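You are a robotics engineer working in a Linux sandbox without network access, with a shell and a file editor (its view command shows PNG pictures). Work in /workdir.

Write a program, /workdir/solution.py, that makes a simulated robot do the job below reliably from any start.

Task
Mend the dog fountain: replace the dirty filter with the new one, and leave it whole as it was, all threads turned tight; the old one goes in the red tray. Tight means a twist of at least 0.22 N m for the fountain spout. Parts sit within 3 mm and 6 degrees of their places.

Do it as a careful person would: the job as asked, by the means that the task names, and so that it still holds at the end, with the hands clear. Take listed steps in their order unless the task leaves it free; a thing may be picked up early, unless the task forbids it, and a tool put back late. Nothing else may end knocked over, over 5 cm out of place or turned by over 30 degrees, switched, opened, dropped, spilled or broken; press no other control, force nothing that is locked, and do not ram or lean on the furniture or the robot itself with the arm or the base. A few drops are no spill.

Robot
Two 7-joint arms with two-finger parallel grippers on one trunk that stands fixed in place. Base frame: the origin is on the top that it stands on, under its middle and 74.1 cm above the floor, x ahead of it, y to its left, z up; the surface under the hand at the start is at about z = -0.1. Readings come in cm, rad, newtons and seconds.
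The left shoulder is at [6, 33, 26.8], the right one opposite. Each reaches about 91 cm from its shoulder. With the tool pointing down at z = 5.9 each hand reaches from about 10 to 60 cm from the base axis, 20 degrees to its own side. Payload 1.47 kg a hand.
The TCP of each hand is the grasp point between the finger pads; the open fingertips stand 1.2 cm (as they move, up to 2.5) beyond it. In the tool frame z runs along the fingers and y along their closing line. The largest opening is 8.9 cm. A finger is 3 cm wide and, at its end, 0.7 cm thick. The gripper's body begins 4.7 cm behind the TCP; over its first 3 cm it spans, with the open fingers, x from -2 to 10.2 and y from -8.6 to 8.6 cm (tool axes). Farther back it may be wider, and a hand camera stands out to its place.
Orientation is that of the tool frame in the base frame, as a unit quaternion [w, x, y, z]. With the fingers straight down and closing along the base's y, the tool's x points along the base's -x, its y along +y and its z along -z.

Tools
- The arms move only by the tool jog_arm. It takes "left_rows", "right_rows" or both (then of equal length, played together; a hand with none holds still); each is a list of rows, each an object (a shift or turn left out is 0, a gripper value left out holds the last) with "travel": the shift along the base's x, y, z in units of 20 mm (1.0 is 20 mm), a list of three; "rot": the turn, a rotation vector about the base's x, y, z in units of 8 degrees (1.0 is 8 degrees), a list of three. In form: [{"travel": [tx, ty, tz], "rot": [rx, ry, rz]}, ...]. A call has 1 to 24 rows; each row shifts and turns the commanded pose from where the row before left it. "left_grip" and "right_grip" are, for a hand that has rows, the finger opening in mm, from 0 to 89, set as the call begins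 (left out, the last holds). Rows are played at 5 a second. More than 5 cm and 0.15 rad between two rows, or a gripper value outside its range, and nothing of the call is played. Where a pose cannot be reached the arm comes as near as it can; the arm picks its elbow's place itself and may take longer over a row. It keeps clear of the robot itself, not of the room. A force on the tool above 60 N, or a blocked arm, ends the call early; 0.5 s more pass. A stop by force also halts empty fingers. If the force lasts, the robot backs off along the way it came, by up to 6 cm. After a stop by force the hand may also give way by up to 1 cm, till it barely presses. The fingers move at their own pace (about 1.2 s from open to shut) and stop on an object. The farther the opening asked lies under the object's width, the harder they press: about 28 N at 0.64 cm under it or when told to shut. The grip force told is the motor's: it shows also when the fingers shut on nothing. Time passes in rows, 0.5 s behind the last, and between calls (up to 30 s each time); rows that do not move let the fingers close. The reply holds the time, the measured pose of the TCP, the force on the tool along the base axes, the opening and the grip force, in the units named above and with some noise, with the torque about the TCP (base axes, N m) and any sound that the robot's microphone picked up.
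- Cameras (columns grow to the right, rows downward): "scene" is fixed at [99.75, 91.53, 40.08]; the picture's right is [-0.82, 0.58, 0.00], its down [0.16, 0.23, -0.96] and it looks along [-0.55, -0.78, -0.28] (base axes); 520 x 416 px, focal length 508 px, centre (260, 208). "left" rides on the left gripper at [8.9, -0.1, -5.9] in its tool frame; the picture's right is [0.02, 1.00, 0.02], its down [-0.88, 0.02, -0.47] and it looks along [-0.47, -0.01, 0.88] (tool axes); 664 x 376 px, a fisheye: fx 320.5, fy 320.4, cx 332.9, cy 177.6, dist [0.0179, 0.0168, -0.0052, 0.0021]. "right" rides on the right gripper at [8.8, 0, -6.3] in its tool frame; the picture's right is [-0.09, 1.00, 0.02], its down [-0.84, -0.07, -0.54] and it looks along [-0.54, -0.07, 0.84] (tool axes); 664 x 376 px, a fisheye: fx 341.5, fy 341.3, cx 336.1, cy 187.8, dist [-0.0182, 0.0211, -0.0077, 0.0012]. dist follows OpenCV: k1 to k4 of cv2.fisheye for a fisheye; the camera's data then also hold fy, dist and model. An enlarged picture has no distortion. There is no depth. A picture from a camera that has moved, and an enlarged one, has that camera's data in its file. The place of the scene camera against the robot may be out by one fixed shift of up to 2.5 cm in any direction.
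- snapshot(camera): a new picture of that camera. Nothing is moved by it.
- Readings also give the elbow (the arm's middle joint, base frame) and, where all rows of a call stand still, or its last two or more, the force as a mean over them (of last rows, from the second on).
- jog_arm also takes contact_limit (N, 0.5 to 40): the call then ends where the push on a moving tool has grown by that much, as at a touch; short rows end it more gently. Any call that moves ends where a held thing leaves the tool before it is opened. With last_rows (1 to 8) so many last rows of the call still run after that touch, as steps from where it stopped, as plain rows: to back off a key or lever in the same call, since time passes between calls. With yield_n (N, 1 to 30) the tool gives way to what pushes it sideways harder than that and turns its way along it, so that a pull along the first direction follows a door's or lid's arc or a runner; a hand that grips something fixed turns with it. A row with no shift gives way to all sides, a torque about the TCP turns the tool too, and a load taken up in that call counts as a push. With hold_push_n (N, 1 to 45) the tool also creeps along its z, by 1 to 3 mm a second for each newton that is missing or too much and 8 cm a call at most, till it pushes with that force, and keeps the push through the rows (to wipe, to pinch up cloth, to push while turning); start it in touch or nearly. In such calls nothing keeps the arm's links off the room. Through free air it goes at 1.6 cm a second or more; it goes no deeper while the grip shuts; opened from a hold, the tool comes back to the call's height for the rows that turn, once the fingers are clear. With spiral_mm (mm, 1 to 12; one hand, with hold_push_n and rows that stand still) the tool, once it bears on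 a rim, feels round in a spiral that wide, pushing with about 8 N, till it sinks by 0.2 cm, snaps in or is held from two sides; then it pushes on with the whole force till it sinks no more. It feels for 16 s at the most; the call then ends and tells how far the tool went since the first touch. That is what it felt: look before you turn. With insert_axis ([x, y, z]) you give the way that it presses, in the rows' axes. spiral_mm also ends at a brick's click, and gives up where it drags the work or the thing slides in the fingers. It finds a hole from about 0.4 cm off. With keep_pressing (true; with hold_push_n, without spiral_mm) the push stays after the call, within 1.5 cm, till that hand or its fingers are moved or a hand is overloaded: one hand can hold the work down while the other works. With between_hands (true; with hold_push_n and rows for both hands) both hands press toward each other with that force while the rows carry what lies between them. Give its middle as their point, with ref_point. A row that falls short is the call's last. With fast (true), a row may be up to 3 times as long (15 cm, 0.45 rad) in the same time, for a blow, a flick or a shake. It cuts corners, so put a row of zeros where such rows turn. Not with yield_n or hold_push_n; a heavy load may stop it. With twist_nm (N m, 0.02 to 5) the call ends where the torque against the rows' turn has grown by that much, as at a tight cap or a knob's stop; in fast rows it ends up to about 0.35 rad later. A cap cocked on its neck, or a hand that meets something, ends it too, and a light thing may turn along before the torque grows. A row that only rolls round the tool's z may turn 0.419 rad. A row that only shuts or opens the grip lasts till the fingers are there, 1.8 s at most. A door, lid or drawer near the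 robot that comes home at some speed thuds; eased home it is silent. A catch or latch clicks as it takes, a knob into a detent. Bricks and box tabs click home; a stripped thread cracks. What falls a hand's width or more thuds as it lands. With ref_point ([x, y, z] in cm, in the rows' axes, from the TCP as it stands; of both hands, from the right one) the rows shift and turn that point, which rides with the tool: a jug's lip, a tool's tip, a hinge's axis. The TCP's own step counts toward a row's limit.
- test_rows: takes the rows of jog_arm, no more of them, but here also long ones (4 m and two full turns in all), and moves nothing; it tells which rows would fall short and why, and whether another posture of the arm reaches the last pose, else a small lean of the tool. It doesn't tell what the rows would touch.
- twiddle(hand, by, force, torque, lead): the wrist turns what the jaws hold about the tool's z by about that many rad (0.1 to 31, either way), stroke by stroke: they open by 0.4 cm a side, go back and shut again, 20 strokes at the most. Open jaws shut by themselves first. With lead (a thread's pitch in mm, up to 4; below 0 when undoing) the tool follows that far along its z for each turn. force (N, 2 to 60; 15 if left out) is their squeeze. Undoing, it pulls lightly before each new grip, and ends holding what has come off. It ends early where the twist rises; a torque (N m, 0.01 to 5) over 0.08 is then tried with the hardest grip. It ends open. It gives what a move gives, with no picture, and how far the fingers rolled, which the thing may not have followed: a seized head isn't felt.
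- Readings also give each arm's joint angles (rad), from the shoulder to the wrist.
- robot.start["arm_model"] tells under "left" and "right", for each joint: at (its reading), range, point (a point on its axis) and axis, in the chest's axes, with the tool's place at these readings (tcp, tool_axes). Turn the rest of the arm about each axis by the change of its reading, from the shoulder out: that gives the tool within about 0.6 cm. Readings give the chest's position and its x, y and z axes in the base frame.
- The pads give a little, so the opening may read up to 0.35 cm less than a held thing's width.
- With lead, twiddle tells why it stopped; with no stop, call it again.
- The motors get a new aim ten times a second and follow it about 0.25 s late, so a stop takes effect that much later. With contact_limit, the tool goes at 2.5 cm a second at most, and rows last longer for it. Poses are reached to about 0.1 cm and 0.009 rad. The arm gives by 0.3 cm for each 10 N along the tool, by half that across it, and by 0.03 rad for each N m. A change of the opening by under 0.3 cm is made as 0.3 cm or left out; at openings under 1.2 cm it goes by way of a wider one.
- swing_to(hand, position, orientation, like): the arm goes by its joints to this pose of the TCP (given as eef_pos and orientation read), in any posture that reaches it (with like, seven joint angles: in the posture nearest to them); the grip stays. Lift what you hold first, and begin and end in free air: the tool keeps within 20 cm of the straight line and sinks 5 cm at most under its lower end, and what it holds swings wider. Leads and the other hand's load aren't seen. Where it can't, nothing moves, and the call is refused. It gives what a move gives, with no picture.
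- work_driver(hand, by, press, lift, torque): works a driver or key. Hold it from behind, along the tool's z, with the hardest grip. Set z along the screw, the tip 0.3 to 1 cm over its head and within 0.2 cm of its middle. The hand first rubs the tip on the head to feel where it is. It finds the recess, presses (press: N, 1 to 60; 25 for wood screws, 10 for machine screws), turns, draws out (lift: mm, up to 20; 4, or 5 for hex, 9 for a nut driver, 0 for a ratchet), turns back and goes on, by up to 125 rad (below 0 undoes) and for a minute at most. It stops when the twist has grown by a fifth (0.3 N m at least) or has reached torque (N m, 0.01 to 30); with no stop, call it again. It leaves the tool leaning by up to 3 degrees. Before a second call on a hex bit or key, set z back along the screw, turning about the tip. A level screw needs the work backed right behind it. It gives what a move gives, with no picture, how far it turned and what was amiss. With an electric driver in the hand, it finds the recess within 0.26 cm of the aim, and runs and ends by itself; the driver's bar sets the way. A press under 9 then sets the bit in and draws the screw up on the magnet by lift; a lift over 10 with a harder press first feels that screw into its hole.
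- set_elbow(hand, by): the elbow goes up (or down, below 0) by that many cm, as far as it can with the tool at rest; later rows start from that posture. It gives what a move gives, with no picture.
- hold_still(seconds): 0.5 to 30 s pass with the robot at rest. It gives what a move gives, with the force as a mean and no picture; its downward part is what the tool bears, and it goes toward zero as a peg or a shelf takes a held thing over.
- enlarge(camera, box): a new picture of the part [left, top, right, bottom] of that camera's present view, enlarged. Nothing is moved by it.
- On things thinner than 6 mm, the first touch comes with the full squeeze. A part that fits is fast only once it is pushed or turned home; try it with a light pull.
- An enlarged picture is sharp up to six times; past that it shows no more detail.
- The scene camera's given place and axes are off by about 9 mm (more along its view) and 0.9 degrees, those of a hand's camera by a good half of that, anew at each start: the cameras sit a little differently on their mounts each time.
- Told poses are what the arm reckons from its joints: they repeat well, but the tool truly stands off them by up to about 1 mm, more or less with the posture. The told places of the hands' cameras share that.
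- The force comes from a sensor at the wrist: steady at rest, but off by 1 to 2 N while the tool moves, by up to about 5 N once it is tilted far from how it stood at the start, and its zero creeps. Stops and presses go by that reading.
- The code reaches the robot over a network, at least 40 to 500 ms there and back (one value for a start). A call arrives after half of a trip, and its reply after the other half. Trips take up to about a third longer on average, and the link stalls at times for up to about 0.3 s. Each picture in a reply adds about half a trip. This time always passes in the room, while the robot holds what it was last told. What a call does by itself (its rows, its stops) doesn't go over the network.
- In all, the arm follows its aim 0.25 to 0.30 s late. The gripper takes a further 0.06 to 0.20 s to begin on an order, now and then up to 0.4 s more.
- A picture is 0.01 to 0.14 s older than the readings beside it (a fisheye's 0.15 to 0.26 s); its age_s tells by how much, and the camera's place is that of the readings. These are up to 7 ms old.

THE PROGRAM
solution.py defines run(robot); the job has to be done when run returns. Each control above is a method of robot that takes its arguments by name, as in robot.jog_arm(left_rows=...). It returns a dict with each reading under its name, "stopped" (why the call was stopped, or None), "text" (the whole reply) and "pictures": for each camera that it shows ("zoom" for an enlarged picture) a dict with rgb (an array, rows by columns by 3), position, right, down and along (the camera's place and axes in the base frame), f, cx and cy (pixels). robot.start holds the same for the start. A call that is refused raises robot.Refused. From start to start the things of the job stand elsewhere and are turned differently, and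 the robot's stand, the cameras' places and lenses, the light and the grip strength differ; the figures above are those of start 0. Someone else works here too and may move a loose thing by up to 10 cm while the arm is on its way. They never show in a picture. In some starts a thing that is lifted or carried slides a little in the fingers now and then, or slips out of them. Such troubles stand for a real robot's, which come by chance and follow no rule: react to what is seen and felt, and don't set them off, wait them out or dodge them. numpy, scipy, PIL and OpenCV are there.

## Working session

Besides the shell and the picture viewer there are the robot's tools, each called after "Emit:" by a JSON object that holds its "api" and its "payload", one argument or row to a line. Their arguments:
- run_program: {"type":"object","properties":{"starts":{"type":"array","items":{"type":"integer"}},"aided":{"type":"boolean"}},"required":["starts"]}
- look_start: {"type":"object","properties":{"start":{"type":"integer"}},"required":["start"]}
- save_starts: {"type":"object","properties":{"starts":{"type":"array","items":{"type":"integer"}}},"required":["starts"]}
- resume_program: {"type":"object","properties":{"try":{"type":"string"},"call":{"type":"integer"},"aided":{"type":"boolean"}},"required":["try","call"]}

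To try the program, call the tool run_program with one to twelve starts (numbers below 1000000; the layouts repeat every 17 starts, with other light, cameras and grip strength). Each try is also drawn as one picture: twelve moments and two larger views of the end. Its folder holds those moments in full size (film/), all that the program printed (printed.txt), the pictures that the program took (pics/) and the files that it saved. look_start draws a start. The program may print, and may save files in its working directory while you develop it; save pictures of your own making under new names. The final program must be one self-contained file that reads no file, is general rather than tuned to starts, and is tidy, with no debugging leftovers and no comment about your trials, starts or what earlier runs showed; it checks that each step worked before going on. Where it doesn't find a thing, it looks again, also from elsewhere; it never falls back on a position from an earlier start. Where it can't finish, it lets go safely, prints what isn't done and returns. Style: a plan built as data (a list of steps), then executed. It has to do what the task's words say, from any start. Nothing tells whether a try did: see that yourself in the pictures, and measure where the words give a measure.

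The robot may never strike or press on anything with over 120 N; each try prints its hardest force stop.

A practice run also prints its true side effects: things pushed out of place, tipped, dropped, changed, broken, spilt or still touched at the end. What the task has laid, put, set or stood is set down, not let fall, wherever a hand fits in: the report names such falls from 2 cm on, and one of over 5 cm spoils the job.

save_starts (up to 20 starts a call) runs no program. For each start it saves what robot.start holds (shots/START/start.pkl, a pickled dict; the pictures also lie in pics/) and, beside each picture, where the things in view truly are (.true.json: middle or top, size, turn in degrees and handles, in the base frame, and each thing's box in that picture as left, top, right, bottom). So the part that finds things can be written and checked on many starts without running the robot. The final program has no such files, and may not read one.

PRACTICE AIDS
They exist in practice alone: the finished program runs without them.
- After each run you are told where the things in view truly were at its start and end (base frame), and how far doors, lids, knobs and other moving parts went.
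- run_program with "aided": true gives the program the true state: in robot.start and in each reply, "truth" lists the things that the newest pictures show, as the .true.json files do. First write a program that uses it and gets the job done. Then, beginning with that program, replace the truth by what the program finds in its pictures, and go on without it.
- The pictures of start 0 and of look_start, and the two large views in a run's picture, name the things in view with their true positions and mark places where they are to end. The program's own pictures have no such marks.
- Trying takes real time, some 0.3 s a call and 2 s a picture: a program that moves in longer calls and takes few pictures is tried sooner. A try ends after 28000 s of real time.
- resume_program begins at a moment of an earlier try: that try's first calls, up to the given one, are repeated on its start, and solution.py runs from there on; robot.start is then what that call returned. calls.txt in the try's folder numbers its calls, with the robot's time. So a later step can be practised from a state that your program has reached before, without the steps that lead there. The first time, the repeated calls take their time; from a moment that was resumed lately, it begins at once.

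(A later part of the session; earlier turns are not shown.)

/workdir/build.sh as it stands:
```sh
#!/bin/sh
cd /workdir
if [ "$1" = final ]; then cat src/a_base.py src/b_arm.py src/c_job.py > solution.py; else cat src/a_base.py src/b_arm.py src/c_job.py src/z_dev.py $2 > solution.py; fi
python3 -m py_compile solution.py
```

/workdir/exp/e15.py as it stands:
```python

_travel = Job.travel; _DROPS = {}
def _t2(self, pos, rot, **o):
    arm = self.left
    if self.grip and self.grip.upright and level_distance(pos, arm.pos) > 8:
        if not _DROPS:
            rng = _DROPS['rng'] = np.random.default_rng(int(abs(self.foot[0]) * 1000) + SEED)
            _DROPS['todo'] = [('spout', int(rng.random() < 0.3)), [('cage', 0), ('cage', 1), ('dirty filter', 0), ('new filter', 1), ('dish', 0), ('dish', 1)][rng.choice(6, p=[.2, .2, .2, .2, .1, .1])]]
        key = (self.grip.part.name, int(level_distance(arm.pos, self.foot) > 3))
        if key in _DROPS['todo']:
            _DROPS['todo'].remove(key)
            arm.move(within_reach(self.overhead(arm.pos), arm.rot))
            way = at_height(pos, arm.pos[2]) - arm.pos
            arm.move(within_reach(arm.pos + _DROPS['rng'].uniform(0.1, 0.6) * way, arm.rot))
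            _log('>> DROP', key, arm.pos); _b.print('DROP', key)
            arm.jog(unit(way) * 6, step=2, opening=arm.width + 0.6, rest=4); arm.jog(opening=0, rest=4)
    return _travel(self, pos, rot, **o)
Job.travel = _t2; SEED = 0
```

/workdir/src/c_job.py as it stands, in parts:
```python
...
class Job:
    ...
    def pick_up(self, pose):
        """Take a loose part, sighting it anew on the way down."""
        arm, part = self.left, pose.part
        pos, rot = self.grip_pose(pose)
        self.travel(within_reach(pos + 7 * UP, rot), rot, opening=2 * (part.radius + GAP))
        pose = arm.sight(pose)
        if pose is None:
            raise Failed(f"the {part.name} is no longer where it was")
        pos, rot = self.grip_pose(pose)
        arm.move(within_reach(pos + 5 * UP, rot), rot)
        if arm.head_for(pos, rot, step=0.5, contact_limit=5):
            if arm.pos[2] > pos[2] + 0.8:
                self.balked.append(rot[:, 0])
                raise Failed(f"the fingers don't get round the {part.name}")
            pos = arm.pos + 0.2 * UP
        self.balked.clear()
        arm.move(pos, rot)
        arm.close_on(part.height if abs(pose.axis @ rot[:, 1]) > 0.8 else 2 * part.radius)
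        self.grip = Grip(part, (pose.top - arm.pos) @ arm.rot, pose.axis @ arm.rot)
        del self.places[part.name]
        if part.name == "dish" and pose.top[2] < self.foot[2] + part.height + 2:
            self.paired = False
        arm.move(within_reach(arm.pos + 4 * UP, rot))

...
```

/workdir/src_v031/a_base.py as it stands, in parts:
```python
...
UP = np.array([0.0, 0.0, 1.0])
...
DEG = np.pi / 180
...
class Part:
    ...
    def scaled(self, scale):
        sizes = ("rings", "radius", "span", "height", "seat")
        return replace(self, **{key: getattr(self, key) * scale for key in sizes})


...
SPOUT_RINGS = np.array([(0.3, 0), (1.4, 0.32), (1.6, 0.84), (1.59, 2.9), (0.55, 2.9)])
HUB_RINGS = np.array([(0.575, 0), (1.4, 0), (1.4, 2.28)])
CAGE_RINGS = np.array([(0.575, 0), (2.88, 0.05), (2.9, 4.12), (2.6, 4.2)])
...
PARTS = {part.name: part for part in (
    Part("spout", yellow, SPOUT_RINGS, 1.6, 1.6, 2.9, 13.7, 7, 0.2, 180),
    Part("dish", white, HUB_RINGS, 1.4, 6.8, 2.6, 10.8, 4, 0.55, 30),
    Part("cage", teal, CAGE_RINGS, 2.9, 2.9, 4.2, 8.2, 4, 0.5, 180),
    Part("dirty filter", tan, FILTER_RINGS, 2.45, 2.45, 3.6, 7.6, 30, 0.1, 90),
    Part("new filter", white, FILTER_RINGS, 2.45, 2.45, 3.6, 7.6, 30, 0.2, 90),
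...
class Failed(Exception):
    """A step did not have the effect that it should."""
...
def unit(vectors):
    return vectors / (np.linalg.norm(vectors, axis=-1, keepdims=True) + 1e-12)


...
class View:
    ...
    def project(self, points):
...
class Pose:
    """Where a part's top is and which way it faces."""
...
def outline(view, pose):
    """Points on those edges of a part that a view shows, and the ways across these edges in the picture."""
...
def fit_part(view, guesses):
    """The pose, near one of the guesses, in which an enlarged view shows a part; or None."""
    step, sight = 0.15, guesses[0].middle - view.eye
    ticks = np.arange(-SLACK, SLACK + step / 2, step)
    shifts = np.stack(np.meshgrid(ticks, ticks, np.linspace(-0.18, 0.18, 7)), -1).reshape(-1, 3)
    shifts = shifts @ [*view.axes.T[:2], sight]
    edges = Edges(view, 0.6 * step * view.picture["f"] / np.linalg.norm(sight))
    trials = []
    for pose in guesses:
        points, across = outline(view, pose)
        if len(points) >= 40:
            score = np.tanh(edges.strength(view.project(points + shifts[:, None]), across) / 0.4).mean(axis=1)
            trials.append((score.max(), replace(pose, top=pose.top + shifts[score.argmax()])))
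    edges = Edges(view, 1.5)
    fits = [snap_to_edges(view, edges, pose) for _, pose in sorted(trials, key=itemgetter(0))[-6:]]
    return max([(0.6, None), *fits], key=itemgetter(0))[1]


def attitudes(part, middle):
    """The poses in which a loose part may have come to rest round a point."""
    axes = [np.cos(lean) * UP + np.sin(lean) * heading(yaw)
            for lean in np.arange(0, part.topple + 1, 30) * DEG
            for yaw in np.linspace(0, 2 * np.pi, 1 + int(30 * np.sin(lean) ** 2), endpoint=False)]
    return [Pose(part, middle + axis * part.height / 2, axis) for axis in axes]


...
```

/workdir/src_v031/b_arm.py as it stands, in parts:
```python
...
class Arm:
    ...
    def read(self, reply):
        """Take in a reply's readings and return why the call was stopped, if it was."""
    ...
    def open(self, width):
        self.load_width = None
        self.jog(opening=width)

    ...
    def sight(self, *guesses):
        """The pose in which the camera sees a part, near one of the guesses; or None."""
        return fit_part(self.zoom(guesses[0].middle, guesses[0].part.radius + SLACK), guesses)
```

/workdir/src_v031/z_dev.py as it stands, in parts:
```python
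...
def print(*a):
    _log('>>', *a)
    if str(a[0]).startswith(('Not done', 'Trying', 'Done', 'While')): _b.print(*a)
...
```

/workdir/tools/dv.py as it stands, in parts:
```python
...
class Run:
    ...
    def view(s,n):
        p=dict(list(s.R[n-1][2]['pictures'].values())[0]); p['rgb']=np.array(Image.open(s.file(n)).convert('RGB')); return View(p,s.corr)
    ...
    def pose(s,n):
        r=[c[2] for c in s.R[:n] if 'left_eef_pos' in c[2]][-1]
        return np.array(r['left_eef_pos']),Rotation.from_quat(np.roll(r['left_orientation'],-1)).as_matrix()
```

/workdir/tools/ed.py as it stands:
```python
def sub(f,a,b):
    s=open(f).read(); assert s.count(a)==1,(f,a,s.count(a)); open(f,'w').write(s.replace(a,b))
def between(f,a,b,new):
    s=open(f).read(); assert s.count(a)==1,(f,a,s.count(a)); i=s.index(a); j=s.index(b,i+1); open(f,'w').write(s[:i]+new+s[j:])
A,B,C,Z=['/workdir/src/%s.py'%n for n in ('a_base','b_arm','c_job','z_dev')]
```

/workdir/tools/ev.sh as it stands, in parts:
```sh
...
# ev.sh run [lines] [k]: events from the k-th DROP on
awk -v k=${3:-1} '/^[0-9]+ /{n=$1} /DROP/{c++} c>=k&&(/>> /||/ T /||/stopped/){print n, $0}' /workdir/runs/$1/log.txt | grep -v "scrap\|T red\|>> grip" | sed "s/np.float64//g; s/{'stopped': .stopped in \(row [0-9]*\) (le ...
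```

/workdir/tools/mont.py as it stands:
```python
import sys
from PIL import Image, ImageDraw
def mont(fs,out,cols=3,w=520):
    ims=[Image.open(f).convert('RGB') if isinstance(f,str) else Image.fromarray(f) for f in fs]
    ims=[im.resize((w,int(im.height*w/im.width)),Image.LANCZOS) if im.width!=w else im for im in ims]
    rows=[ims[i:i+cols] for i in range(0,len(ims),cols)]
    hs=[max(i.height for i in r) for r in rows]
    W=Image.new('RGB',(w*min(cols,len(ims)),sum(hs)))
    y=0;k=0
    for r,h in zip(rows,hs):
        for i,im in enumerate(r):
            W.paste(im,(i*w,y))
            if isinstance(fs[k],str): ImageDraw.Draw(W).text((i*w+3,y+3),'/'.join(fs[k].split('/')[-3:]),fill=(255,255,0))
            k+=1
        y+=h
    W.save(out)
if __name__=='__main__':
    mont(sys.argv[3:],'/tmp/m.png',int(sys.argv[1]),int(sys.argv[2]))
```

```bash
cd /workdir && python3 - <<'E'
exec(open('tools/ed.py').read())
sub(A,'HUB_RINGS = np.array([(0.575, 0), (1.4, 0), (1.4, 2.28)])','DISH_RINGS = np.array([(0.575, 0), (1.4, 0), (1.4, 2.28), (6.72, 1.15)])')
sub(A,'white, HUB_RINGS,','white, DISH_RINGS,')
sub(C,'''        pose = arm.sight(pose)
        if pose is None:
            raise Failed(f"the {part.name} is no longer''','''        pose = arm.sight(pose, Pose(part, pose.middle + part.height / 2 * UP, UP))
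        if pose is None:
            raise Failed(f"the {part.name} is no longer''')
E
cat > /tmp/v.py <<'E'
exec(open('tools/dv.py').read())
_s=snap_to_edges; S=[]
def snap_to_edges(*a):
    x=_s(*a); S.append(x[0]); return x
for s in range(200,212):
    r=Run(f'031_start{s}'); part=PARTS['dish'].scaled(r.scale); n=0; out=[]
    for l in r.log.splitlines():
        m=re.match(r'(\d+) ',l)
        if m: n=int(m[1])
        m=re.match(r'>> fit dish (\d+) guess \[(.*?)\] sup (\S+) \[(.*?)\]',l)
        if m:
            g=attitudes(part,np.array(m[2].split(),float))[:int(m[1])]; S.clear(); p=fit_part(r.view(n),g)
            out.append('%s>%.2f %s l%.0f'%(m[3],max(S),np.round(np.linalg.norm(p.middle-np.array(m[4].split(),float)),2),np.arccos(p.axis[2])/DEG) if p else 'NONE')
    print(s,' | '.join(out))
E
python3 /tmp/v.py
```

```text
200 0.82>0.78 0.34 l0 | 0.79>0.74 0.07 l1 | 0.91>0.80 0.01 l0 | 0.72>0.76 0.54 l1
201 0.92>0.77 0.01 l1 | 0.85>0.77 0.5 l0 | 0.81>0.72 0.02 l0 | 0.92>0.79 0.01 l0
202 0.93>0.80 0.01 l0 | 0.71>0.65 1.76 l0 | 0.61>0.81 1.87 l0 | 0.71>0.68 0.04 l0 | 0.87>0.77 0.01 l1 | 0.90>0.80 0.09 l0
203 0.80>0.76 0.05 l1 | 0.75>0.70 0.03 l0 | 0.91>0.82 0.01 l0 | 0.83>0.77 0.25 l1
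204 0.90>0.76 0.03 l0 | 0.83>0.77 0.06 l0 | 0.87>0.77 0.02 l0 | 0.87>0.66 0.54 l2
205 0.88>0.74 0.04 l1 | 0.85>0.74 0.05 l0 | 0.88>0.76 0.01 l0 | 0.89>0.76 0.07 l1
206 0.90>0.81 0.12 l0 | 0.74>0.69 0.03 l0 | 0.93>0.80 0.01 l0 | 0.88>0.74 0.01 l1
207 0.89>0.81 0.12 l0 | 0.73>0.64 1.01 l0 | 0.75>0.66 0.02 l0 | 0.88>0.78 0.13 l0
208 0.93>0.79 0.09 l0 | 0.76>0.69 0.04 l0 | 0.87>0.76 0.01 l0 | 0.90>0.77 0.04 l1
209 0.87>0.68 0.01 l0 | 0.81>0.73 0.06 l0 | 0.82>0.71 0.01 l0 | 0.88>0.77 0.05 l0
210 0.86>0.73 0.02 l0 | 0.86>0.77 0.04 l0 | 0.88>0.76 0.01 l0 | NONE
211 0.83>0.77 0.04 l0 | 0.81>0.75 0.05 l0 | 0.86>0.77 0.02 l0 | 0.81>0.80 0.03 l1
```

```bash
cd /workdir && cp src_v031/a_base.py src/a_base.py && cat > /tmp/v.py <<'E'
exec(open('tools/dv.py').read())
_s=snap_to_edges; S=[]
def snap_to_edges(*a):
    x=_s(*a); S.append(round(x[0],2)); return x
for d in sorted(glob.glob('runs/031_*')+glob.glob('runs/030_*')+glob.glob('runs/029_*')):
    r=Run(d[5:]); n=0; ctx=''
    for l in r.log.splitlines():
        m=re.match(r'(\d+) ',l)
        if m: n=int(m[1])
        m=re.match(r'\s*== (\w+)',l)
        if m: ctx=m[1]
        m=re.match(r'>> fit ([a-z ]+) (\d+) guess \[(.*?)\] sup (\S+) \[(.*?)\] \[(.*?)\]',l)
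        if not m: continue
        part=PARTS[m[1]].scaled(r.scale); mid,ax=np.array(m[5].split(),float),unit(np.array(m[6].split(),float))
        if ctx=='find_part': far=Pose(part,mid+ax*part.height/2,ax)
        if ctx=='pick_up':
            S.clear(); p=fit_part(r.view(n),[far,Pose(part,far.middle+part.height/2*UP,UP)])
            if p is None or np.linalg.norm(p.middle-mid)>0.15 or p.axis@ax<0.99 or ax[2]<0.9: print(d[5:],m[1],m[4],S,ax,p and (np.linalg.norm(p.middle-mid).round(2),p.axis))
E
python3 /tmp/v.py | sed 's/np.float64//g; s/array//g'
```

```text
030_start1 spout 1.00 [(0.59), (1.0)] [-0.03 -0.01 -1.  ] ((0.01), ([-0.03, -0.01, -1.  ]))
030_start10 spout 0.73 [(0.39), (0.74)] [ 0.93 -0.37  0.02] ((0.01), ([ 0.93, -0.37,  0.02]))
030_start12 spout 0.74 [(0.35), (0.74)] [-0.91 -0.42  0.01] ((0.01), ([-0.91, -0.42,  0.01]))
030_start12 dirty filter 0.90 [(0.41), (0.9)] [-0.95 -0.32  0.02] ((0.01), ([-0.95, -0.32,  0.02]))
030_start12 dirty filter 0.96 [] [0.02 0.   1.  ] None
030_start13 spout 0.99 [(0.62), (0.99)] [ 0.02 -0.02 -1.  ] ((0.01), ([ 0.02, -0.02, -1.  ]))
030_start13 spout 0.93 [(0.41), (0.93)] [ 0.12 -0.99 -0.  ] ((0.01), ([ 0.12, -0.99, -0.  ]))
030_start14 new filter 0.93 [(0.35), (0.93)] [ 0.51 -0.86 -0.  ] ((0.01), ([ 0.51, -0.86, -0.  ]))
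030_start14 new filter 0.94 [(0.34), (0.95)] [ 0.68 -0.73  0.01] ((0.01), ([ 0.68, -0.73,  0.  ]))
030_start14 new filter 0.88 [(0.43), (0.87)] [ 0.69 -0.73 -0.  ] ((0.01), ([ 0.68, -0.73,  0.  ]))
030_start14 new filter 0.95 [(0.3), (0.94)] [ 0.68 -0.73  0.01] ((0.0), ([ 0.68, -0.73,  0.01]))
030_start14 new filter 0.87 [(0.23), (0.87)] [ 0.69 -0.73  0.01] ((0.01), ([ 0.69, -0.73,  0.01]))
030_start14 new filter 0.94 [(0.3), (0.94)] [ 0.68 -0.73  0.01] ((0.01), ([ 0.68, -0.73,  0.01]))
030_start14 new filter 0.84 [(0.31), (0.81)] [ 0.68 -0.73  0.  ] ((0.02), ([ 0.68, -0.73,  0.  ]))
030_start15 new filter 0.87 [(0.3), (0.85)] [-0.09  1.   -0.01] ((0.03), ([-0.09,  1.  , -0.  ]))
030_start15 new filter 0.92 [(0.35), (0.92)] [0.94 0.33 0.  ] ((0.02), ([0.94, 0.33, 0.  ]))
030_start15 spout 1.00 [(0.61), (1.0)] [ 0.03  0.01 -1.  ] ((0.0), ([ 0.03,  0.01, -1.  ]))
030_start15 spout 1.00 [(0.62), (1.0)] [ 0.01 -0.03 -1.  ] ((0.0), ([ 0.01, -0.03, -1.  ]))
030_start15 spout 0.99 [(0.58), (0.99)] [ 0.03  0.01 -1.  ] ((0.0), ([ 0.03,  0.01, -1.  ]))
030_start15 spout 0.99 [(0.63), (0.99)] [ 0.01 -0.03 -1.  ] ((0.01), ([ 0.01, -0.03, -1.  ]))
030_start15 spout 0.99 [(0.65), (0.99)] [ 0.03  0.01 -1.  ] ((0.0), ([ 0.03,  0.01, -1.  ]))
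030_start15 spout 1.00 [(0.62), (1.0)] [ 0.01 -0.03 -1.  ] ((0.01), ([ 0.01, -0.03, -1.  ]))
030_start15 spout 0.99 [(0.62), (0.99)] [ 0.03  0.01 -1.  ] ((0.0), ([ 0.03,  0.01, -1.  ]))
030_start2 spout 0.68 [(0.14), (0.68)] [ 1.   -0.06 -0.06] ((0.02), ([ 1.  , -0.06, -0.06]))
030_start2 cage 0.77 [(0.66), (0.99)] [-0.07  0.22 -0.97] ((0.66), ([-0.08,  0.21, -0.97]))
030_start2 cage 0.99 [(0.61), (0.99)] [-0.01  0.01 -1.  ] ((0.01), ([-0.02,  0.01, -1.  ]))
030_start2 cage 1.00 [(0.66), (1.0)] [ 0.01  0.   -1.  ] ((0.01), ([ 0.01, -0.  , -1.  ]))
030_start2 cage 1.00 [(0.53), (1.0)] [ 0.  0. -1.] ((0.01), ([ 0.,  0., -1.]))
030_start2 cage 0.98 [(0.39), (0.98)] [ 0.4  -0.92 -0.01] ((0.01), ([ 0.4 , -0.91, -0.01]))
030_start3 dish 0.72 [(0.53), (0.72)] [ 0.82 -0.17  0.55] ((0.0), ([ 0.82, -0.17,  0.55]))
030_start3 dish 0.88 [(0.3), (0.09)] [ 0.81 -0.17  0.56] None
030_start3 dish 0.73 [(0.54), (0.73)] [ 0.74 -0.17  0.65] ((0.0), ([ 0.74, -0.17,  0.65]))
030_start5 spout 0.63 [(0.25), (0.63)] [-0.91 -0.42  0.  ] ((0.01), ([-0.91, -0.42,  0.  ]))
030_start5 dirty filter 0.98 [(0.37), (0.98)] [ 0.98  0.18 -0.  ] ((0.49), ([0.98, 0.18, 0.  ]))
030_start8 cage 0.97 [(0.24), (0.99)] [-0.52  0.09  0.85] ((0.02), ([-0.52,  0.09,  0.85]))
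031_start202 dish 0.61 [(0.6), (0.95)] [ 0.5  -0.19  0.84] ((1.88), ([-0., -0.,  1.]))
```

```bash
cd /workdir && cat > /tmp/v.py <<'E'
exec(open('tools/dv.py').read())
ims=[]
for d in ('030_start5','030_start2','030_start10','030_start12'):
    r=Run(d); n=0; ctx=''
    for l in r.log.splitlines():
        m=re.match(r'(\d+) ',l)
        if m: n=int(m[1])
        m=re.match(r'\s*== (\w+)',l)
        if m: ctx=m[1]
        m=re.match(r'>> fit (spout) (\d+) guess \[(.*?)\] sup (\S+) \[(.*?)\] \[(.*?)\]',l)
        if not m or ctx!='pick_up' or float(m[4])>0.8: continue
        part=PARTS[m[1]].scaled(r.scale); mid,ax=np.array(m[5].split(),float),unit(np.array(m[6].split(),float))
        v=r.view(n); p=Pose(part,mid+ax*part.height/2,ax); im=v.picture['rgb'].copy()
        for q in v.project(outline(v,p)[0]): cv2.circle(im,tuple(int(x) for x in q),2,(255,0,0),-1)
        ims.append(cv2.resize(im[100:564,100:564],(340,340)))
Image.fromarray(np.hstack(ims)).save('/tmp/a.png')
E
python3 /tmp/v.py
```

```text
(no output)
```

View /tmp/a.png

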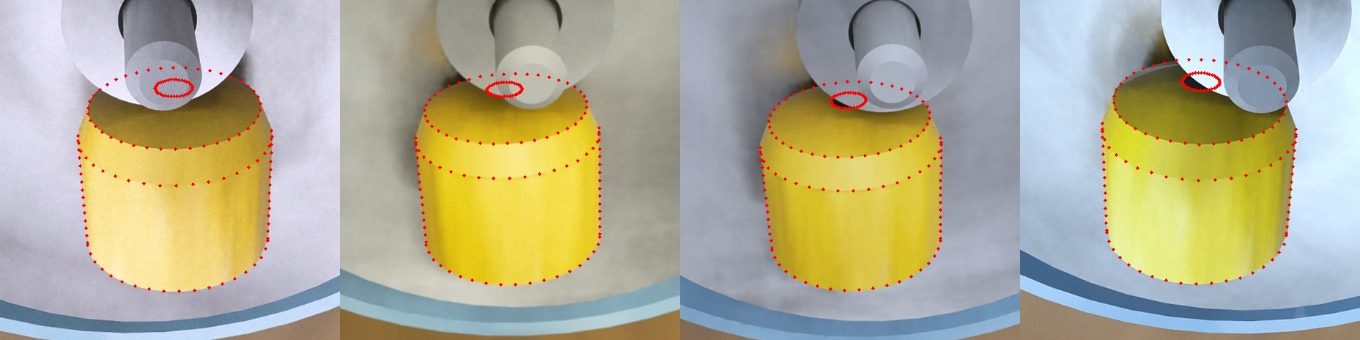

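```bash
cd /workdir && python3 - <<'E'
exec(open('tools/ed.py').read())
sub(A,'max([(0.6, None), *fits]','max([(0.55, None), *fits]')
E
./build.sh dev exp/e15.py
```

```text
(no output)
```

Emit:
{"api": "run_program", "payload": {
  "starts": [1,13,14,15,16,38,40,43,45,51,53,56],
  "aided": true
}}

```text
start 1: the program ran to its end; ended at 1288 s after 620 calls; force stops 0; side effects: none; picture: runs/032_start1/film.png
truly, at the start (base frame, cm): fountain bowl middle [43.9, 20.5, 6.4], turned 149.0 degrees; new filter middle [72.4, -5.5, 1.9], turned 113.0 degrees; filter cage middle [43.9, 20.5, 6.1], turned 149.0 degrees; drinking dish middle [43.9, 20.5, 9.7], turned 149.0 degrees; fountain spout middle [43.9, 20.5, 12.9], turned 81.0 degrees; dirty filter middle [43.9, 20.5, 5.8], turned 149.0 degrees; fountain scrap top [9.2, 13.8, -0.1], turned -176.0 degrees; dog fountain leaflet middle [33.3, -10.0, 12.8], turned 169.0 degrees
truly, at the end (base frame, cm): fountain bowl middle [43.6, 26.6, 6.4], turned 165.0 degrees; new filter middle [43.7, 26.5, 5.8], turned 73.0 degrees; filter cage middle [43.6, 26.5, 6.1], turned 157.0 degrees; drinking dish middle [43.6, 26.6, 9.7], turned 156.0 degrees; fountain spout middle [43.6, 26.6, 12.7], turned 102.0 degrees; dirty filter middle [9.4, 13.9, 1.9], turned 10.0 degrees; yellow t-shirt middle [41.3, -33.8, 2.7], its own corners (two of the hem, then the upper outer ends) [[42.5, -25.9, -0.3], [41.8, -33.2, -0.3], [30.7, -36.5, -0.4], [50.0, -30.0, -0.4]], the middle of its top edge [37.4, -41.5, 0.0], 20% lying open; dog fountain leaflet middle [33.3, -10.1, 12.8], turned 169.0 degrees
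DROP ('spout', 0)
Trying to unscrew the spout: the part slipped out of the fingers
DROP ('new filter', 1)
Trying to fit the new filter: the part slipped out of the fingers
Trying to fit the new filter: the fingers don't get round the new filter
Trying to fit the new filter: the left fingers stopped at 3.01 cm, not at 3.9
Trying to fit the new filter: the fingers don't get round the new filter
Done: the new filter is in, the spout is tight and the old filter is in the red tray.

start 13: the program ran to its end; ended at 951 s after 454 calls; force stops 0; side effects: none; picture: runs/032_start13/film.png
truly, at the start (base frame, cm): fountain bowl middle [53.5, 14.8, 5.8], turned 173.0 degrees; new filter middle [86.9, -4.5, 1.8], turned 41.0 degrees; filter cage middle [53.5, 14.8, 5.5], turned 173.0 degrees; drinking dish middle [53.5, 14.8, 8.7], turned 173.0 degrees; fountain spout middle [53.5, 14.8, 11.3], turned -102.0 degrees; dirty filter middle [53.5, 14.8, 5.2], turned 173.0 degrees; fountain scrap top [19.8, 13.8, 0.2], turned 151.0 degrees; dog fountain leaflet middle [52.8, -12.4, 13.0], turned 173.0 degrees
truly, at the end (base frame, cm): fountain bowl middle [54.1, 13.5, 5.8], turned 166.0 degrees; new filter middle [54.1, 13.5, 5.2], turned -36.0 degrees; filter cage middle [54.1, 13.4, 5.5], turned 172.0 degrees; drinking dish middle [54.1, 13.4, 8.7], turned 172.0 degrees; fountain spout middle [54.1, 13.5, 11.3], turned -54.0 degrees; dirty filter middle [19.9, 13.6, 1.8], turned -60.0 degrees; fountain scrap top [19.8, 13.8, 0.2], turned 151.0 degrees; dog fountain leaflet middle [52.8, -12.4, 13.0], turned 173.0 degrees; yellow t-shirt middle [55.5, -38.0, 2.9], its own corners (two of the hem, then the upper outer ends) [[56.1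, -30.1, -0.1], [56.0, -37.4, -0.1], [45.0, -41.5, -0.1], [63.9, -33.7, -0.1]], the middle of its top edge [52.1, -46.0, 0.3], 20% lying open
DROP ('spout', 0)
Trying to unscrew the spout: the part slipped out of the fingers
Trying to unscrew the spout: the fingers don't get round the spout
Trying to unscrew the spout: the fingers don't get round the spout
DROP ('dirty filter', 0)
Trying to put the dirty filter in the red tray: the part slipped out of the fingers
Done: the new filter is in, the spout is tight and the old filter is in the red tray.

start 14: the program ran to its end; ended at 1501 s after 714 calls; force stops 0; side effects: none; picture: runs/032_start14/film.png
truly, at the start (base frame, cm): fountain bowl middle [42.2, 23.9, 5.0], turned 173.0 degrees; new filter middle [73.8, 26.7, 1.1], turned 76.0 degrees; filter cage middle [42.2, 23.9, 4.8], turned 173.0 degrees; drinking dish middle [42.2, 23.9, 7.9], turned 173.0 degrees; fountain spout middle [42.2, 23.9, 10.6], turned -40.0 degrees; dirty filter middle [42.2, 23.9, 4.5], turned 173.0 degrees; fountain scrap top [10.6, 16.4, -0.6], turned -150.0 degrees; dog fountain leaflet middle [47.7, -1.8, 12.3], turned -171.0 degrees; yellow t-shirt middle [58.2, -23.1, 2.2], its own corners (two of the hem, then the upper outer ends) [[56.4, -15.4, -0.8], [58.5, -22.4, -0.8], [49.4, -29.7, -0.9], [64.8, -16.4, -0.9]], the middle of its top edge [57.4, -31.7, -0.5], 20% lying open
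truly, at the end (base frame, cm): fountain bowl middle [42.5, 24.7, 5.0], turned 173.0 degrees; new filter middle [42.5, 24.7, 4.5], turned -64.0 degrees; filter cage middle [55.5, 40.4, 1.0], turned -150.0 degrees; drinking dish middle [42.5, 24.7, 7.4], turned -119.0 degrees; fountain spout middle [25.1, 20.8, 0.4], turned -155.0 degrees; dirty filter middle [10.5, 17.1, 1.1], turned 36.0 degrees; fountain scrap top [10.6, 16.4, -0.6], turned -150.0 degrees; dog fountain leaflet middle [47.7, -1.8, 12.3], turned -171.0 degrees
DROP ('spout', 0)
Trying to unscrew the spout: the part slipped out of the fingers
DROP ('new filter', 1)
Trying to fit the new filter: the part slipped out of the fingers
Trying to fit the dish: the dish sits -0.6 cm off its height
Trying to fit the dish: the dish sits -0.6 cm off its height
Trying to fit the dish: the dish sits -0.6 cm off its height
Trying to fit the dish: the dish sits -0.6 cm off its height
Trying to fit the dish: the dish sits -0.6 cm off its height
Trying to fit the dish: the dish sits -0.6 cm off its height
Trying to fit the dish: the dish sits -0.6 cm off its height
Trying to fit the dish: the dish sits -0.6 cm off its height
Not done: fit the dish; fit the spout; screw the spout tight; push the parts tray back if it was drawn; take the hands away

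start 15: the program ran to its end; ended at 821 s after 432 calls; force stops 0; side effects: none; picture: runs/032_start15/film.png
truly, at the start (base frame, cm): fountain bowl middle [49.4, 14.5, 5.3], turned 165.0 degrees; new filter middle [83.4, 7.5, 1.2], turned 147.0 degrees; filter cage middle [49.4, 14.5, 5.0], turned 165.0 degrees; drinking dish middle [49.4, 14.5, 8.3], turned 165.0 degrees; fountain spout middle [49.4, 14.5, 11.0], turned -97.0 degrees; dirty filter middle [49.4, 14.5, 4.7], turned 165.0 degrees; fountain scrap top [17.2, 8.9, -0.5], turned -129.0 degrees; dog fountain leaflet middle [48.8, -13.9, 12.3], turned -178.0 degrees; red tray middle [17.2, 8.9, 0.9], turned -129.0 degrees; yellow t-shirt middle [57.0, -34.6, 2.3], its own corners (two of the hem, then the upper outer ends) [[56.4, -26.7, -0.8], [57.4, -33.9, -0.8], [47.3, -39.7, -0.8], [64.6, -28.9, -0.8]], the middle of its top edge [54.9, -43.0, -0.4], 20% lying open
truly, at the end (base frame, cm): fountain bowl middle [49.4, 14.1, 5.3], turned 167.0 degrees; new filter middle [49.4, 14.1, 4.7], turned 94.0 degrees; filter cage middle [49.5, 14.1, 5.0], turned 160.0 degrees; drinking dish middle [49.5, 14.1, 8.3], turned 160.0 degrees; fountain spout middle [49.4, 14.1, 10.9], turned -141.0 degrees; dirty filter middle [17.2, 9.0, 1.2], turned 83.0 degrees; fountain scrap top [17.2, 8.9, -0.5], turned -129.0 degrees; dog fountain leaflet middle [48.8, -13.9, 12.3], turned -178.0 degrees
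DROP ('spout', 0)
Trying to unscrew the spout: the part slipped out of the fingers
Done: the new filter is in, the spout is tight and the old filter is in the red tray.

start 16: the program ran to its end; ended at 1398 s after 628 calls; force stops 0; side effects: none; picture: runs/032_start16/film.png
truly, at the start (base frame, cm): fountain bowl middle [52.1, 27.0, 6.3], turned 152.0 degrees; new filter middle [83.6, 12.5, 2.1], turned 77.0 degrees; filter cage middle [52.1, 27.0, 6.0], turned 152.0 degrees; drinking dish middle [52.1, 27.0, 9.4], turned 152.0 degrees; fountain spout middle [52.1, 27.0, 12.3], turned 31.0 degrees; dirty filter middle [52.1, 27.0, 5.7], turned 152.0 degrees; fountain scrap top [16.3, 15.4, 0.3], turned -166.0 degrees; dog fountain leaflet middle [52.0, -2.9, 13.1], turned -179.0 degrees; red tray middle [16.3, 15.4, 1.7], turned -166.0 degrees
truly, at the end (base frame, cm): fountain bowl middle [52.0, 26.8, 6.3], turned 152.0 degrees; new filter middle [52.0, 26.9, 5.7], turned 44.0 degrees; filter cage middle [51.9, 26.8, 6.0], turned 151.0 degrees; drinking dish middle [52.0, 26.8, 9.4], turned 149.0 degrees; fountain spout middle [52.0, 26.8, 12.2], turned 168.0 degrees; dirty filter middle [16.4, 15.5, 2.1], turned -175.0 degrees; fountain scrap top [16.3, 15.3, 0.3], turned -166.0 degrees; dog fountain leaflet middle [52.0, -2.9, 13.1], turned -179.0 degrees
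DROP ('spout', 0)
Trying to unscrew the spout: the part slipped out of the fingers
DROP ('dirty filter', 0)
Trying to put the dirty filter in the red tray: the part slipped out of the fingers
Trying to put the dirty filter in the red tray: the dirty filter is nowhere to be seen
Trying to put the dirty filter in the red tray: the dirty filter is nowhere to be seen
Trying to put the dirty filter in the red tray: the dirty filter is nowhere to be seen
Trying to put the dirty filter in the red tray: the dirty filter is no longer where it was
Trying to put the dirty filter in the red tray: the left fingers stopped at 0.0 cm, not at 4.9
Done: the new filter is in, the spout is tight and the old filter is in the red tray.

start 38: the program ran to its end; ended at 1325 s after 598 calls; force stops 0; side effects: none; picture: runs/032_start38/film.png
truly, at the start (base frame, cm): fountain bowl middle [49.5, 21.1, 5.8], turned 172.0 degrees; new filter middle [83.9, 10.2, 1.3], turned 125.0 degrees; filter cage middle [49.5, 21.1, 5.5], turned 172.0 degrees; drinking dish middle [49.5, 21.1, 9.1], turned 172.0 degrees; fountain spout middle [49.5, 21.1, 12.1], turned 43.0 degrees; dirty filter middle [49.5, 21.1, 5.2], turned 172.0 degrees; fountain scrap top [27.9, 15.0, -0.5], turned -151.0 degrees; dog fountain leaflet middle [49.1, -9.4, 12.3], turned 173.0 degrees; red tray middle [27.9, 15.0, 0.9], turned -151.0 degrees; yellow t-shirt middle [53.2, -32.0, 2.2], its own corners (two of the hem, then the upper outer ends) [[53.9, -24.1, -0.8], [53.7, -31.4, -0.8], [42.7, -35.4, -0.8], [61.6, -27.7, -0.8]], the middle of its top edge [49.7, -39.9, -0.4], 20% lying open
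truly, at the end (base frame, cm): fountain bowl middle [49.3, 20.9, 5.8], turned 174.0 degrees; new filter middle [49.3, 20.9, 5.2], turned 79.0 degrees; filter cage middle [49.4, 21.0, 5.5], turned 170.0 degrees; drinking dish middle [49.3, 20.9, 9.1], turned 172.0 degrees; fountain spout middle [49.3, 20.9, 12.0], turned -98.0 degrees; red tray middle [28.0, 15.0, 0.9], turned -151.0 degrees; yellow t-shirt middle [53.2, -32.0, 2.2], its own corners (two of the hem, then the upper outer ends) [[53.9, -24.1, -0.8], [53.7, -31.4, -0.8], [42.7, -35.4, -0.8], [61.6, -27.7, -0.8]], the middle of its top edge [49.7, -39.9, -0.4], 20% lying open; dog fountain leaflet middle [49.1, -9.4, 12.3], turned 173.0 degrees
DROP ('spout', 0)
Trying to unscrew the spout: the part slipped out of the fingers
Trying to unscrew the spout: the fingers don't get round the spout
Trying to unscrew the spout: the fingers don't get round the spout
DROP ('dirty filter', 0)
Trying to put the dirty filter in the red tray: the part slipped out of the fingers
Trying to fit the dish: the dish is no longer where it was
Done: the new filter is in, the spout is tight and the old filter is in the red tray.

start 40: the program ran to its end; ended at 1155 s after 520 calls; force stops 0; side effects: none; picture: runs/032_start40/film.png
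truly, at the start (base frame, cm): fountain bowl middle [50.8, 14.0, 6.3], turned 138.0 degrees; new filter middle [86.4, 2.0, 2.1], turned 104.0 degrees; filter cage middle [50.8, 14.0, 6.0], turned 138.0 degrees; drinking dish middle [50.8, 14.0, 9.4], turned 138.0 degrees; fountain spout middle [50.8, 14.0, 12.2], turned 138.0 degrees; dirty filter middle [50.8, 14.0, 5.7], turned 138.0 degrees; fountain scrap top [14.1, 11.0, 0.3], turned 172.0 degrees; dog fountain leaflet middle [51.6, -12.6, 13.2], turned 178.0 degrees
truly, at the end (base frame, cm): fountain bowl middle [51.8, 13.4, 6.3], turned 140.0 degrees; new filter middle [51.8, 13.4, 5.7], turned 115.0 degrees; filter cage middle [51.9, 13.3, 6.0], turned 135.0 degrees; drinking dish middle [51.9, 13.3, 9.4], turned 141.0 degrees; fountain spout middle [51.8, 13.4, 12.2], turned 139.0 degrees; dirty filter middle [14.3, 10.8, 2.1], turned 84.0 degrees; fountain scrap top [14.2, 10.7, 0.3], turned 172.0 degrees; dog fountain leaflet middle [51.6, -12.6, 13.2], turned 178.0 degrees
DROP ('spout', 0)
Trying to unscrew the spout: the part slipped out of the fingers
DROP ('new filter', 1)
Trying to fit the new filter: the part slipped out of the fingers
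Done: the new filter is in, the spout is tight and the old filter is in the red tray.

start 43: the program ran to its end; ended at 503 s after 320 calls; force stops 0; side effects: fountain dish was dropped, not set down; picture: runs/032_start43/film.png
truly, at the start (base frame, cm): fountain bowl middle [49.3, 14.8, 6.9], turned 146.0 degrees; new filter middle [85.0, -1.6, 2.3], turned 176.0 degrees; filter cage middle [49.3, 14.8, 6.6], turned 146.0 degrees; drinking dish middle [49.3, 14.8, 10.2], turned 146.0 degrees; fountain spout middle [49.3, 14.8, 13.3], turned -113.0 degrees; dirty filter middle [49.3, 14.8, 6.2], turned 146.0 degrees; fountain scrap top [17.0, 7.6, 0.3], turned 170.0 degrees; dog fountain leaflet middle [49.0, -18.9, 13.2], turned 166.0 degrees; red tray middle [17.0, 7.6, 1.7], turned 170.0 degrees; yellow t-shirt middle [51.7, -41.7, 3.1], its own corners (two of the hem, then the upper outer ends) [[52.6, -33.8, 0.1], [52.2, -41.1, 0.1], [41.1, -44.8, 0.1], [60.2, -37.6, 0.1]], the middle of its top edge [48.0, -49.5, 0.5], 20% lying open
truly, at the end (base frame, cm): fountain bowl middle [48.9, 14.9, 6.9], turned 149.0 degrees; new filter middle [85.0, -1.6, 2.3], turned 176.0 degrees; filter cage middle [48.9, 15.0, 6.6], turned 149.0 degrees; drinking dish middle [42.1, 17.9, 7.0], turned 0.0 degrees; fountain spout middle [69.3, 18.1, 1.5], turned 10.0 degrees; dirty filter middle [48.9, 14.9, 6.2], turned 149.0 degrees; fountain scrap top [17.0, 7.6, 0.3], turned 170.0 degrees; dog fountain leaflet middle [49.0, -18.9, 13.2], turned 166.0 degrees; yellow t-shirt middle [51.7, -41.7, 3.1], its own corners (two of the hem, then the upper outer ends) [[52.6, -33.8, 0.1], [52.2, -41.1, 0.1], [41.1, -44.8, 0.1], [60.2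, -37.6, 0.1]], the middle of its top edge [48.0, -49.5, 0.5], 20% lying open
DROP ('dish', 0)
Trying to take the dish off: the part slipped out of the fingers
Trying to take the dish off: the dish is nowhere to be seen
Trying to take the dish off: the dish is nowhere to be seen
Trying to take the dish off: the dish is nowhere to be seen
Trying to take the dish off: the dish is nowhere to be seen
Trying to take the dish off: the dish is nowhere to be seen
Trying to take the dish off: the dish is nowhere to be seen
Trying to take the dish off: the dish is nowhere to be seen
Not done: take the dish off; take the cage off; put the dirty filter in the red tray; fit the new filter; fit the cage; fit the dish; fit the spout; screw the spout tight; push the parts tray back if it was drawn; take the hands away

start 45: the program ran to its end; ended at 895 s after 423 calls; force stops 0; side effects: none; picture: runs/032_start45/film.png
truly, at the start (base frame, cm): fountain bowl middle [48.8, 27.8, 6.0], turned -173.0 degrees; new filter middle [77.4, 28.3, 1.9], turned 72.0 degrees; filter cage middle [48.8, 27.8, 5.7], turned -173.0 degrees; drinking dish middle [48.8, 27.8, 8.9], turned -173.0 degrees; fountain spout middle [48.8, 27.8, 11.6], turned -81.0 degrees; dirty filter middle [48.8, 27.8, 5.4], turned -173.0 degrees; fountain scrap top [17.5, 12.4, 0.3], turned -164.0 degrees; dog fountain leaflet middle [52.4, -0.7, 13.1], turned -167.0 degrees; red tray middle [17.5, 12.4, 1.7], turned -164.0 degrees
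truly, at the end (base frame, cm): fountain bowl middle [48.7, 27.7, 6.0], turned -174.0 degrees; new filter middle [48.7, 27.7, 5.4], turned -128.0 degrees; filter cage middle [48.7, 27.8, 5.7], turned -173.0 degrees; drinking dish middle [48.7, 27.7, 8.9], turned -173.0 degrees; fountain spout middle [48.7, 27.7, 11.6], turned 153.0 degrees; dirty filter middle [17.5, 12.7, 2.0], turned 63.0 degrees; fountain scrap top [17.5, 12.4, 0.3], turned -164.0 degrees; dog fountain leaflet middle [52.4, -0.7, 13.1], turned -167.0 degrees
DROP ('spout', 0)
Trying to unscrew the spout: the part slipped out of the fingers
Trying to unscrew the spout: the spout is no longer where it was
Done: the new filter is in, the spout is tight and the old filter is in the red tray.

start 51: the program ran to its end; ended at 811 s after 393 calls; force stops 0; side effects: none; picture: runs/032_start51/film.png
truly, at the start (base frame, cm): fountain bowl middle [57.9, 28.3, 5.9], turned -166.0 degrees; new filter middle [83.3, 19.3, 2.0], turned -120.0 degrees; filter cage middle [57.9, 28.3, 5.7], turned -166.0 degrees; drinking dish middle [57.9, 28.3, 8.9], turned -166.0 degrees; fountain spout middle [57.9, 28.3, 11.7], turned -113.0 degrees; dirty filter middle [57.9, 28.3, 5.4], turned -166.0 degrees; fountain scrap top [17.2, 13.4, 0.3], turned -168.0 degrees; dog fountain leaflet middle [54.2, 1.8, 13.2], turned -171.0 degrees; yellow t-shirt middle [61.4, -24.2, 3.1], its own corners (two of the hem, then the upper outer ends) [[60.5, -16.3, 0.1], [61.8, -23.5, 0.1], [51.9, -29.7, 0.0], [68.8, -18.3, 0.0]], the middle of its top edge [59.7, -32.7, 0.4], 20% lying open
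truly, at the end (base frame, cm): fountain bowl middle [57.5, 27.9, 5.9], turned -165.0 degrees; new filter middle [57.5, 27.9, 5.4], turned -104.0 degrees; filter cage middle [57.5, 27.9, 5.7], turned -167.0 degrees; drinking dish middle [57.5, 27.9, 8.9], turned -167.0 degrees; fountain spout middle [57.5, 27.9, 11.4], turned -19.0 degrees; dirty filter middle [17.4, 13.2, 2.0], turned 76.0 degrees; fountain scrap top [17.2, 13.4, 0.3], turned -168.0 degrees; dog fountain leaflet middle [54.2, 1.8, 13.2], turned -171.0 degrees
DROP ('spout', 0)
Trying to unscrew the spout: the part slipped out of the fingers
DROP ('new filter', 1)
Trying to fit the new filter: the part slipped out of the fingers
Done: the new filter is in, the spout is tight and the old filter is in the red tray.

start 53: the program ran to its end; ended at 428 s after 215 calls; force stops 0; side effects: none; picture: runs/032_start53/film.png
truly, at the start (base frame, cm): fountain bowl middle [45.6, 24.5, 5.9], turned -167.0 degrees; new filter middle [81.6, 3.1, 1.9], turned 139.0 degrees; filter cage middle [45.6, 24.5, 5.6], turned -167.0 degrees; drinking dish middle [45.6, 24.5, 8.9], turned -167.0 degrees; fountain spout middle [45.6, 24.5, 11.5], turned -167.0 degrees; dirty filter middle [45.6, 24.5, 5.3], turned -167.0 degrees; fountain scrap top [17.7, 9.3, 0.2], turned -177.0 degrees; dog fountain leaflet middle [48.5, -7.3, 13.0], turned -178.0 degrees; red tray middle [17.7, 9.3, 1.6], turned -177.0 degrees; yellow t-shirt middle [56.2, -31.4, 3.0], its own corners (two of the hem, then the upper outer ends) [[55.5, -23.5, -0.1], [56.5, -30.7, -0.1], [46.5, -36.6, -0.1], [63.7, -25.7, -0.1]], the middle of its top edge [54.2, -39.8, 0.3], 20% lying open
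truly, at the end (base frame, cm): 
DROP ('spout', 0)
Trying to unscrew the spout: the part slipped out of the fingers
Trying to unscrew the spout: the part slipped out of the fingers
Trying to unscrew the spout: the left hand can't get to its place
Trying to unscrew the spout: the left hand can't get to its place
Trying to unscrew the spout: the left hand can't get to its place
Trying to unscrew the spout: the left hand can't get to its place
Trying to unscrew the spout: the left hand can't get to its place
Trying to unscrew the spout: the left hand can't get to its place
While letting go: the left hand can't get to its place
While letting go: the left hand can't get to its place
Not done: unscrew the spout; take the dish off; take the cage off; put the dirty filter in the red tray; fit the new filter; fit the cage; fit the dish; fit the spout; screw the spout tight; push the parts tray back if it was drawn; take the hands away

start 56: the program ran to its end; ended at 1330 s after 605 calls; force stops 0; side effects: none; picture: runs/032_start56/film.png
truly, at the start (base frame, cm): fountain bowl middle [53.7, 23.5, 6.6], turned 160.0 degrees; new filter middle [81.8, 10.1, 2.2], turned 150.0 degrees; filter cage middle [53.7, 23.5, 6.3], turned 160.0 degrees; drinking dish middle [53.7, 23.5, 9.8], turned 160.0 degrees; fountain spout middle [53.7, 23.5, 12.7], turned 160.0 degrees; dirty filter middle [53.7, 23.5, 6.0], turned 160.0 degrees; fountain scrap top [17.9, 14.0, 0.4], turned 161.0 degrees; dog fountain leaflet middle [46.1, -8.2, 13.2], turned 175.0 degrees; yellow t-shirt middle [55.6, -30.4, 3.2], its own corners (two of the hem, then the upper outer ends) [[55.9, -22.5, 0.1], [56.1, -29.7, 0.1], [45.4, -34.4, 0.1], [63.8, -25.6, 0.1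]], the middle of its top edge [52.7, -38.5, 0.5], 20% lying open; red tray middle [17.9, 14.0, 1.6], turned 161.0 degrees
truly, at the end (base frame, cm): fountain bowl middle [54.9, 22.5, 6.6], turned 155.0 degrees; new filter middle [54.9, 22.5, 6.0], turned 118.0 degrees; filter cage middle [55.0, 22.6, 6.3], turned 18.0 degrees; drinking dish middle [55.0, 22.6, 9.8], turned -176.0 degrees; fountain spout middle [54.9, 22.5, 12.7], turned 41.0 degrees; dirty filter middle [18.2, 13.9, 2.2], turned 90.0 degrees; fountain scrap top [17.9, 14.0, 0.4], turned 161.0 degrees; dog fountain leaflet middle [46.1, -8.2, 13.2], turned 175.0 degrees; yellow t-shirt middle [55.6, -30.4, 3.2], its own corners (two of the hem, then the upper outer ends) [[55.9, -22.5, 0.1], [56.1, -29.7, 0.1], [45.4, -34.4, 0.1], [63.8, -25.6, 0.1]], the middle of its top edge [52.7, -38.5, 0.5], 20% lying open
DROP ('spout', 0)
Trying to unscrew the spout: the part slipped out of the fingers
Trying to unscrew the spout: the fingers don't get round the spout
DROP ('cage', 0)
Trying to take the cage off: the part slipped out of the fingers
Trying to fit the dish: the dish is no longer where it was
Done: the new filter is in, the spout is tight and the old filter is in the red tray.
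```

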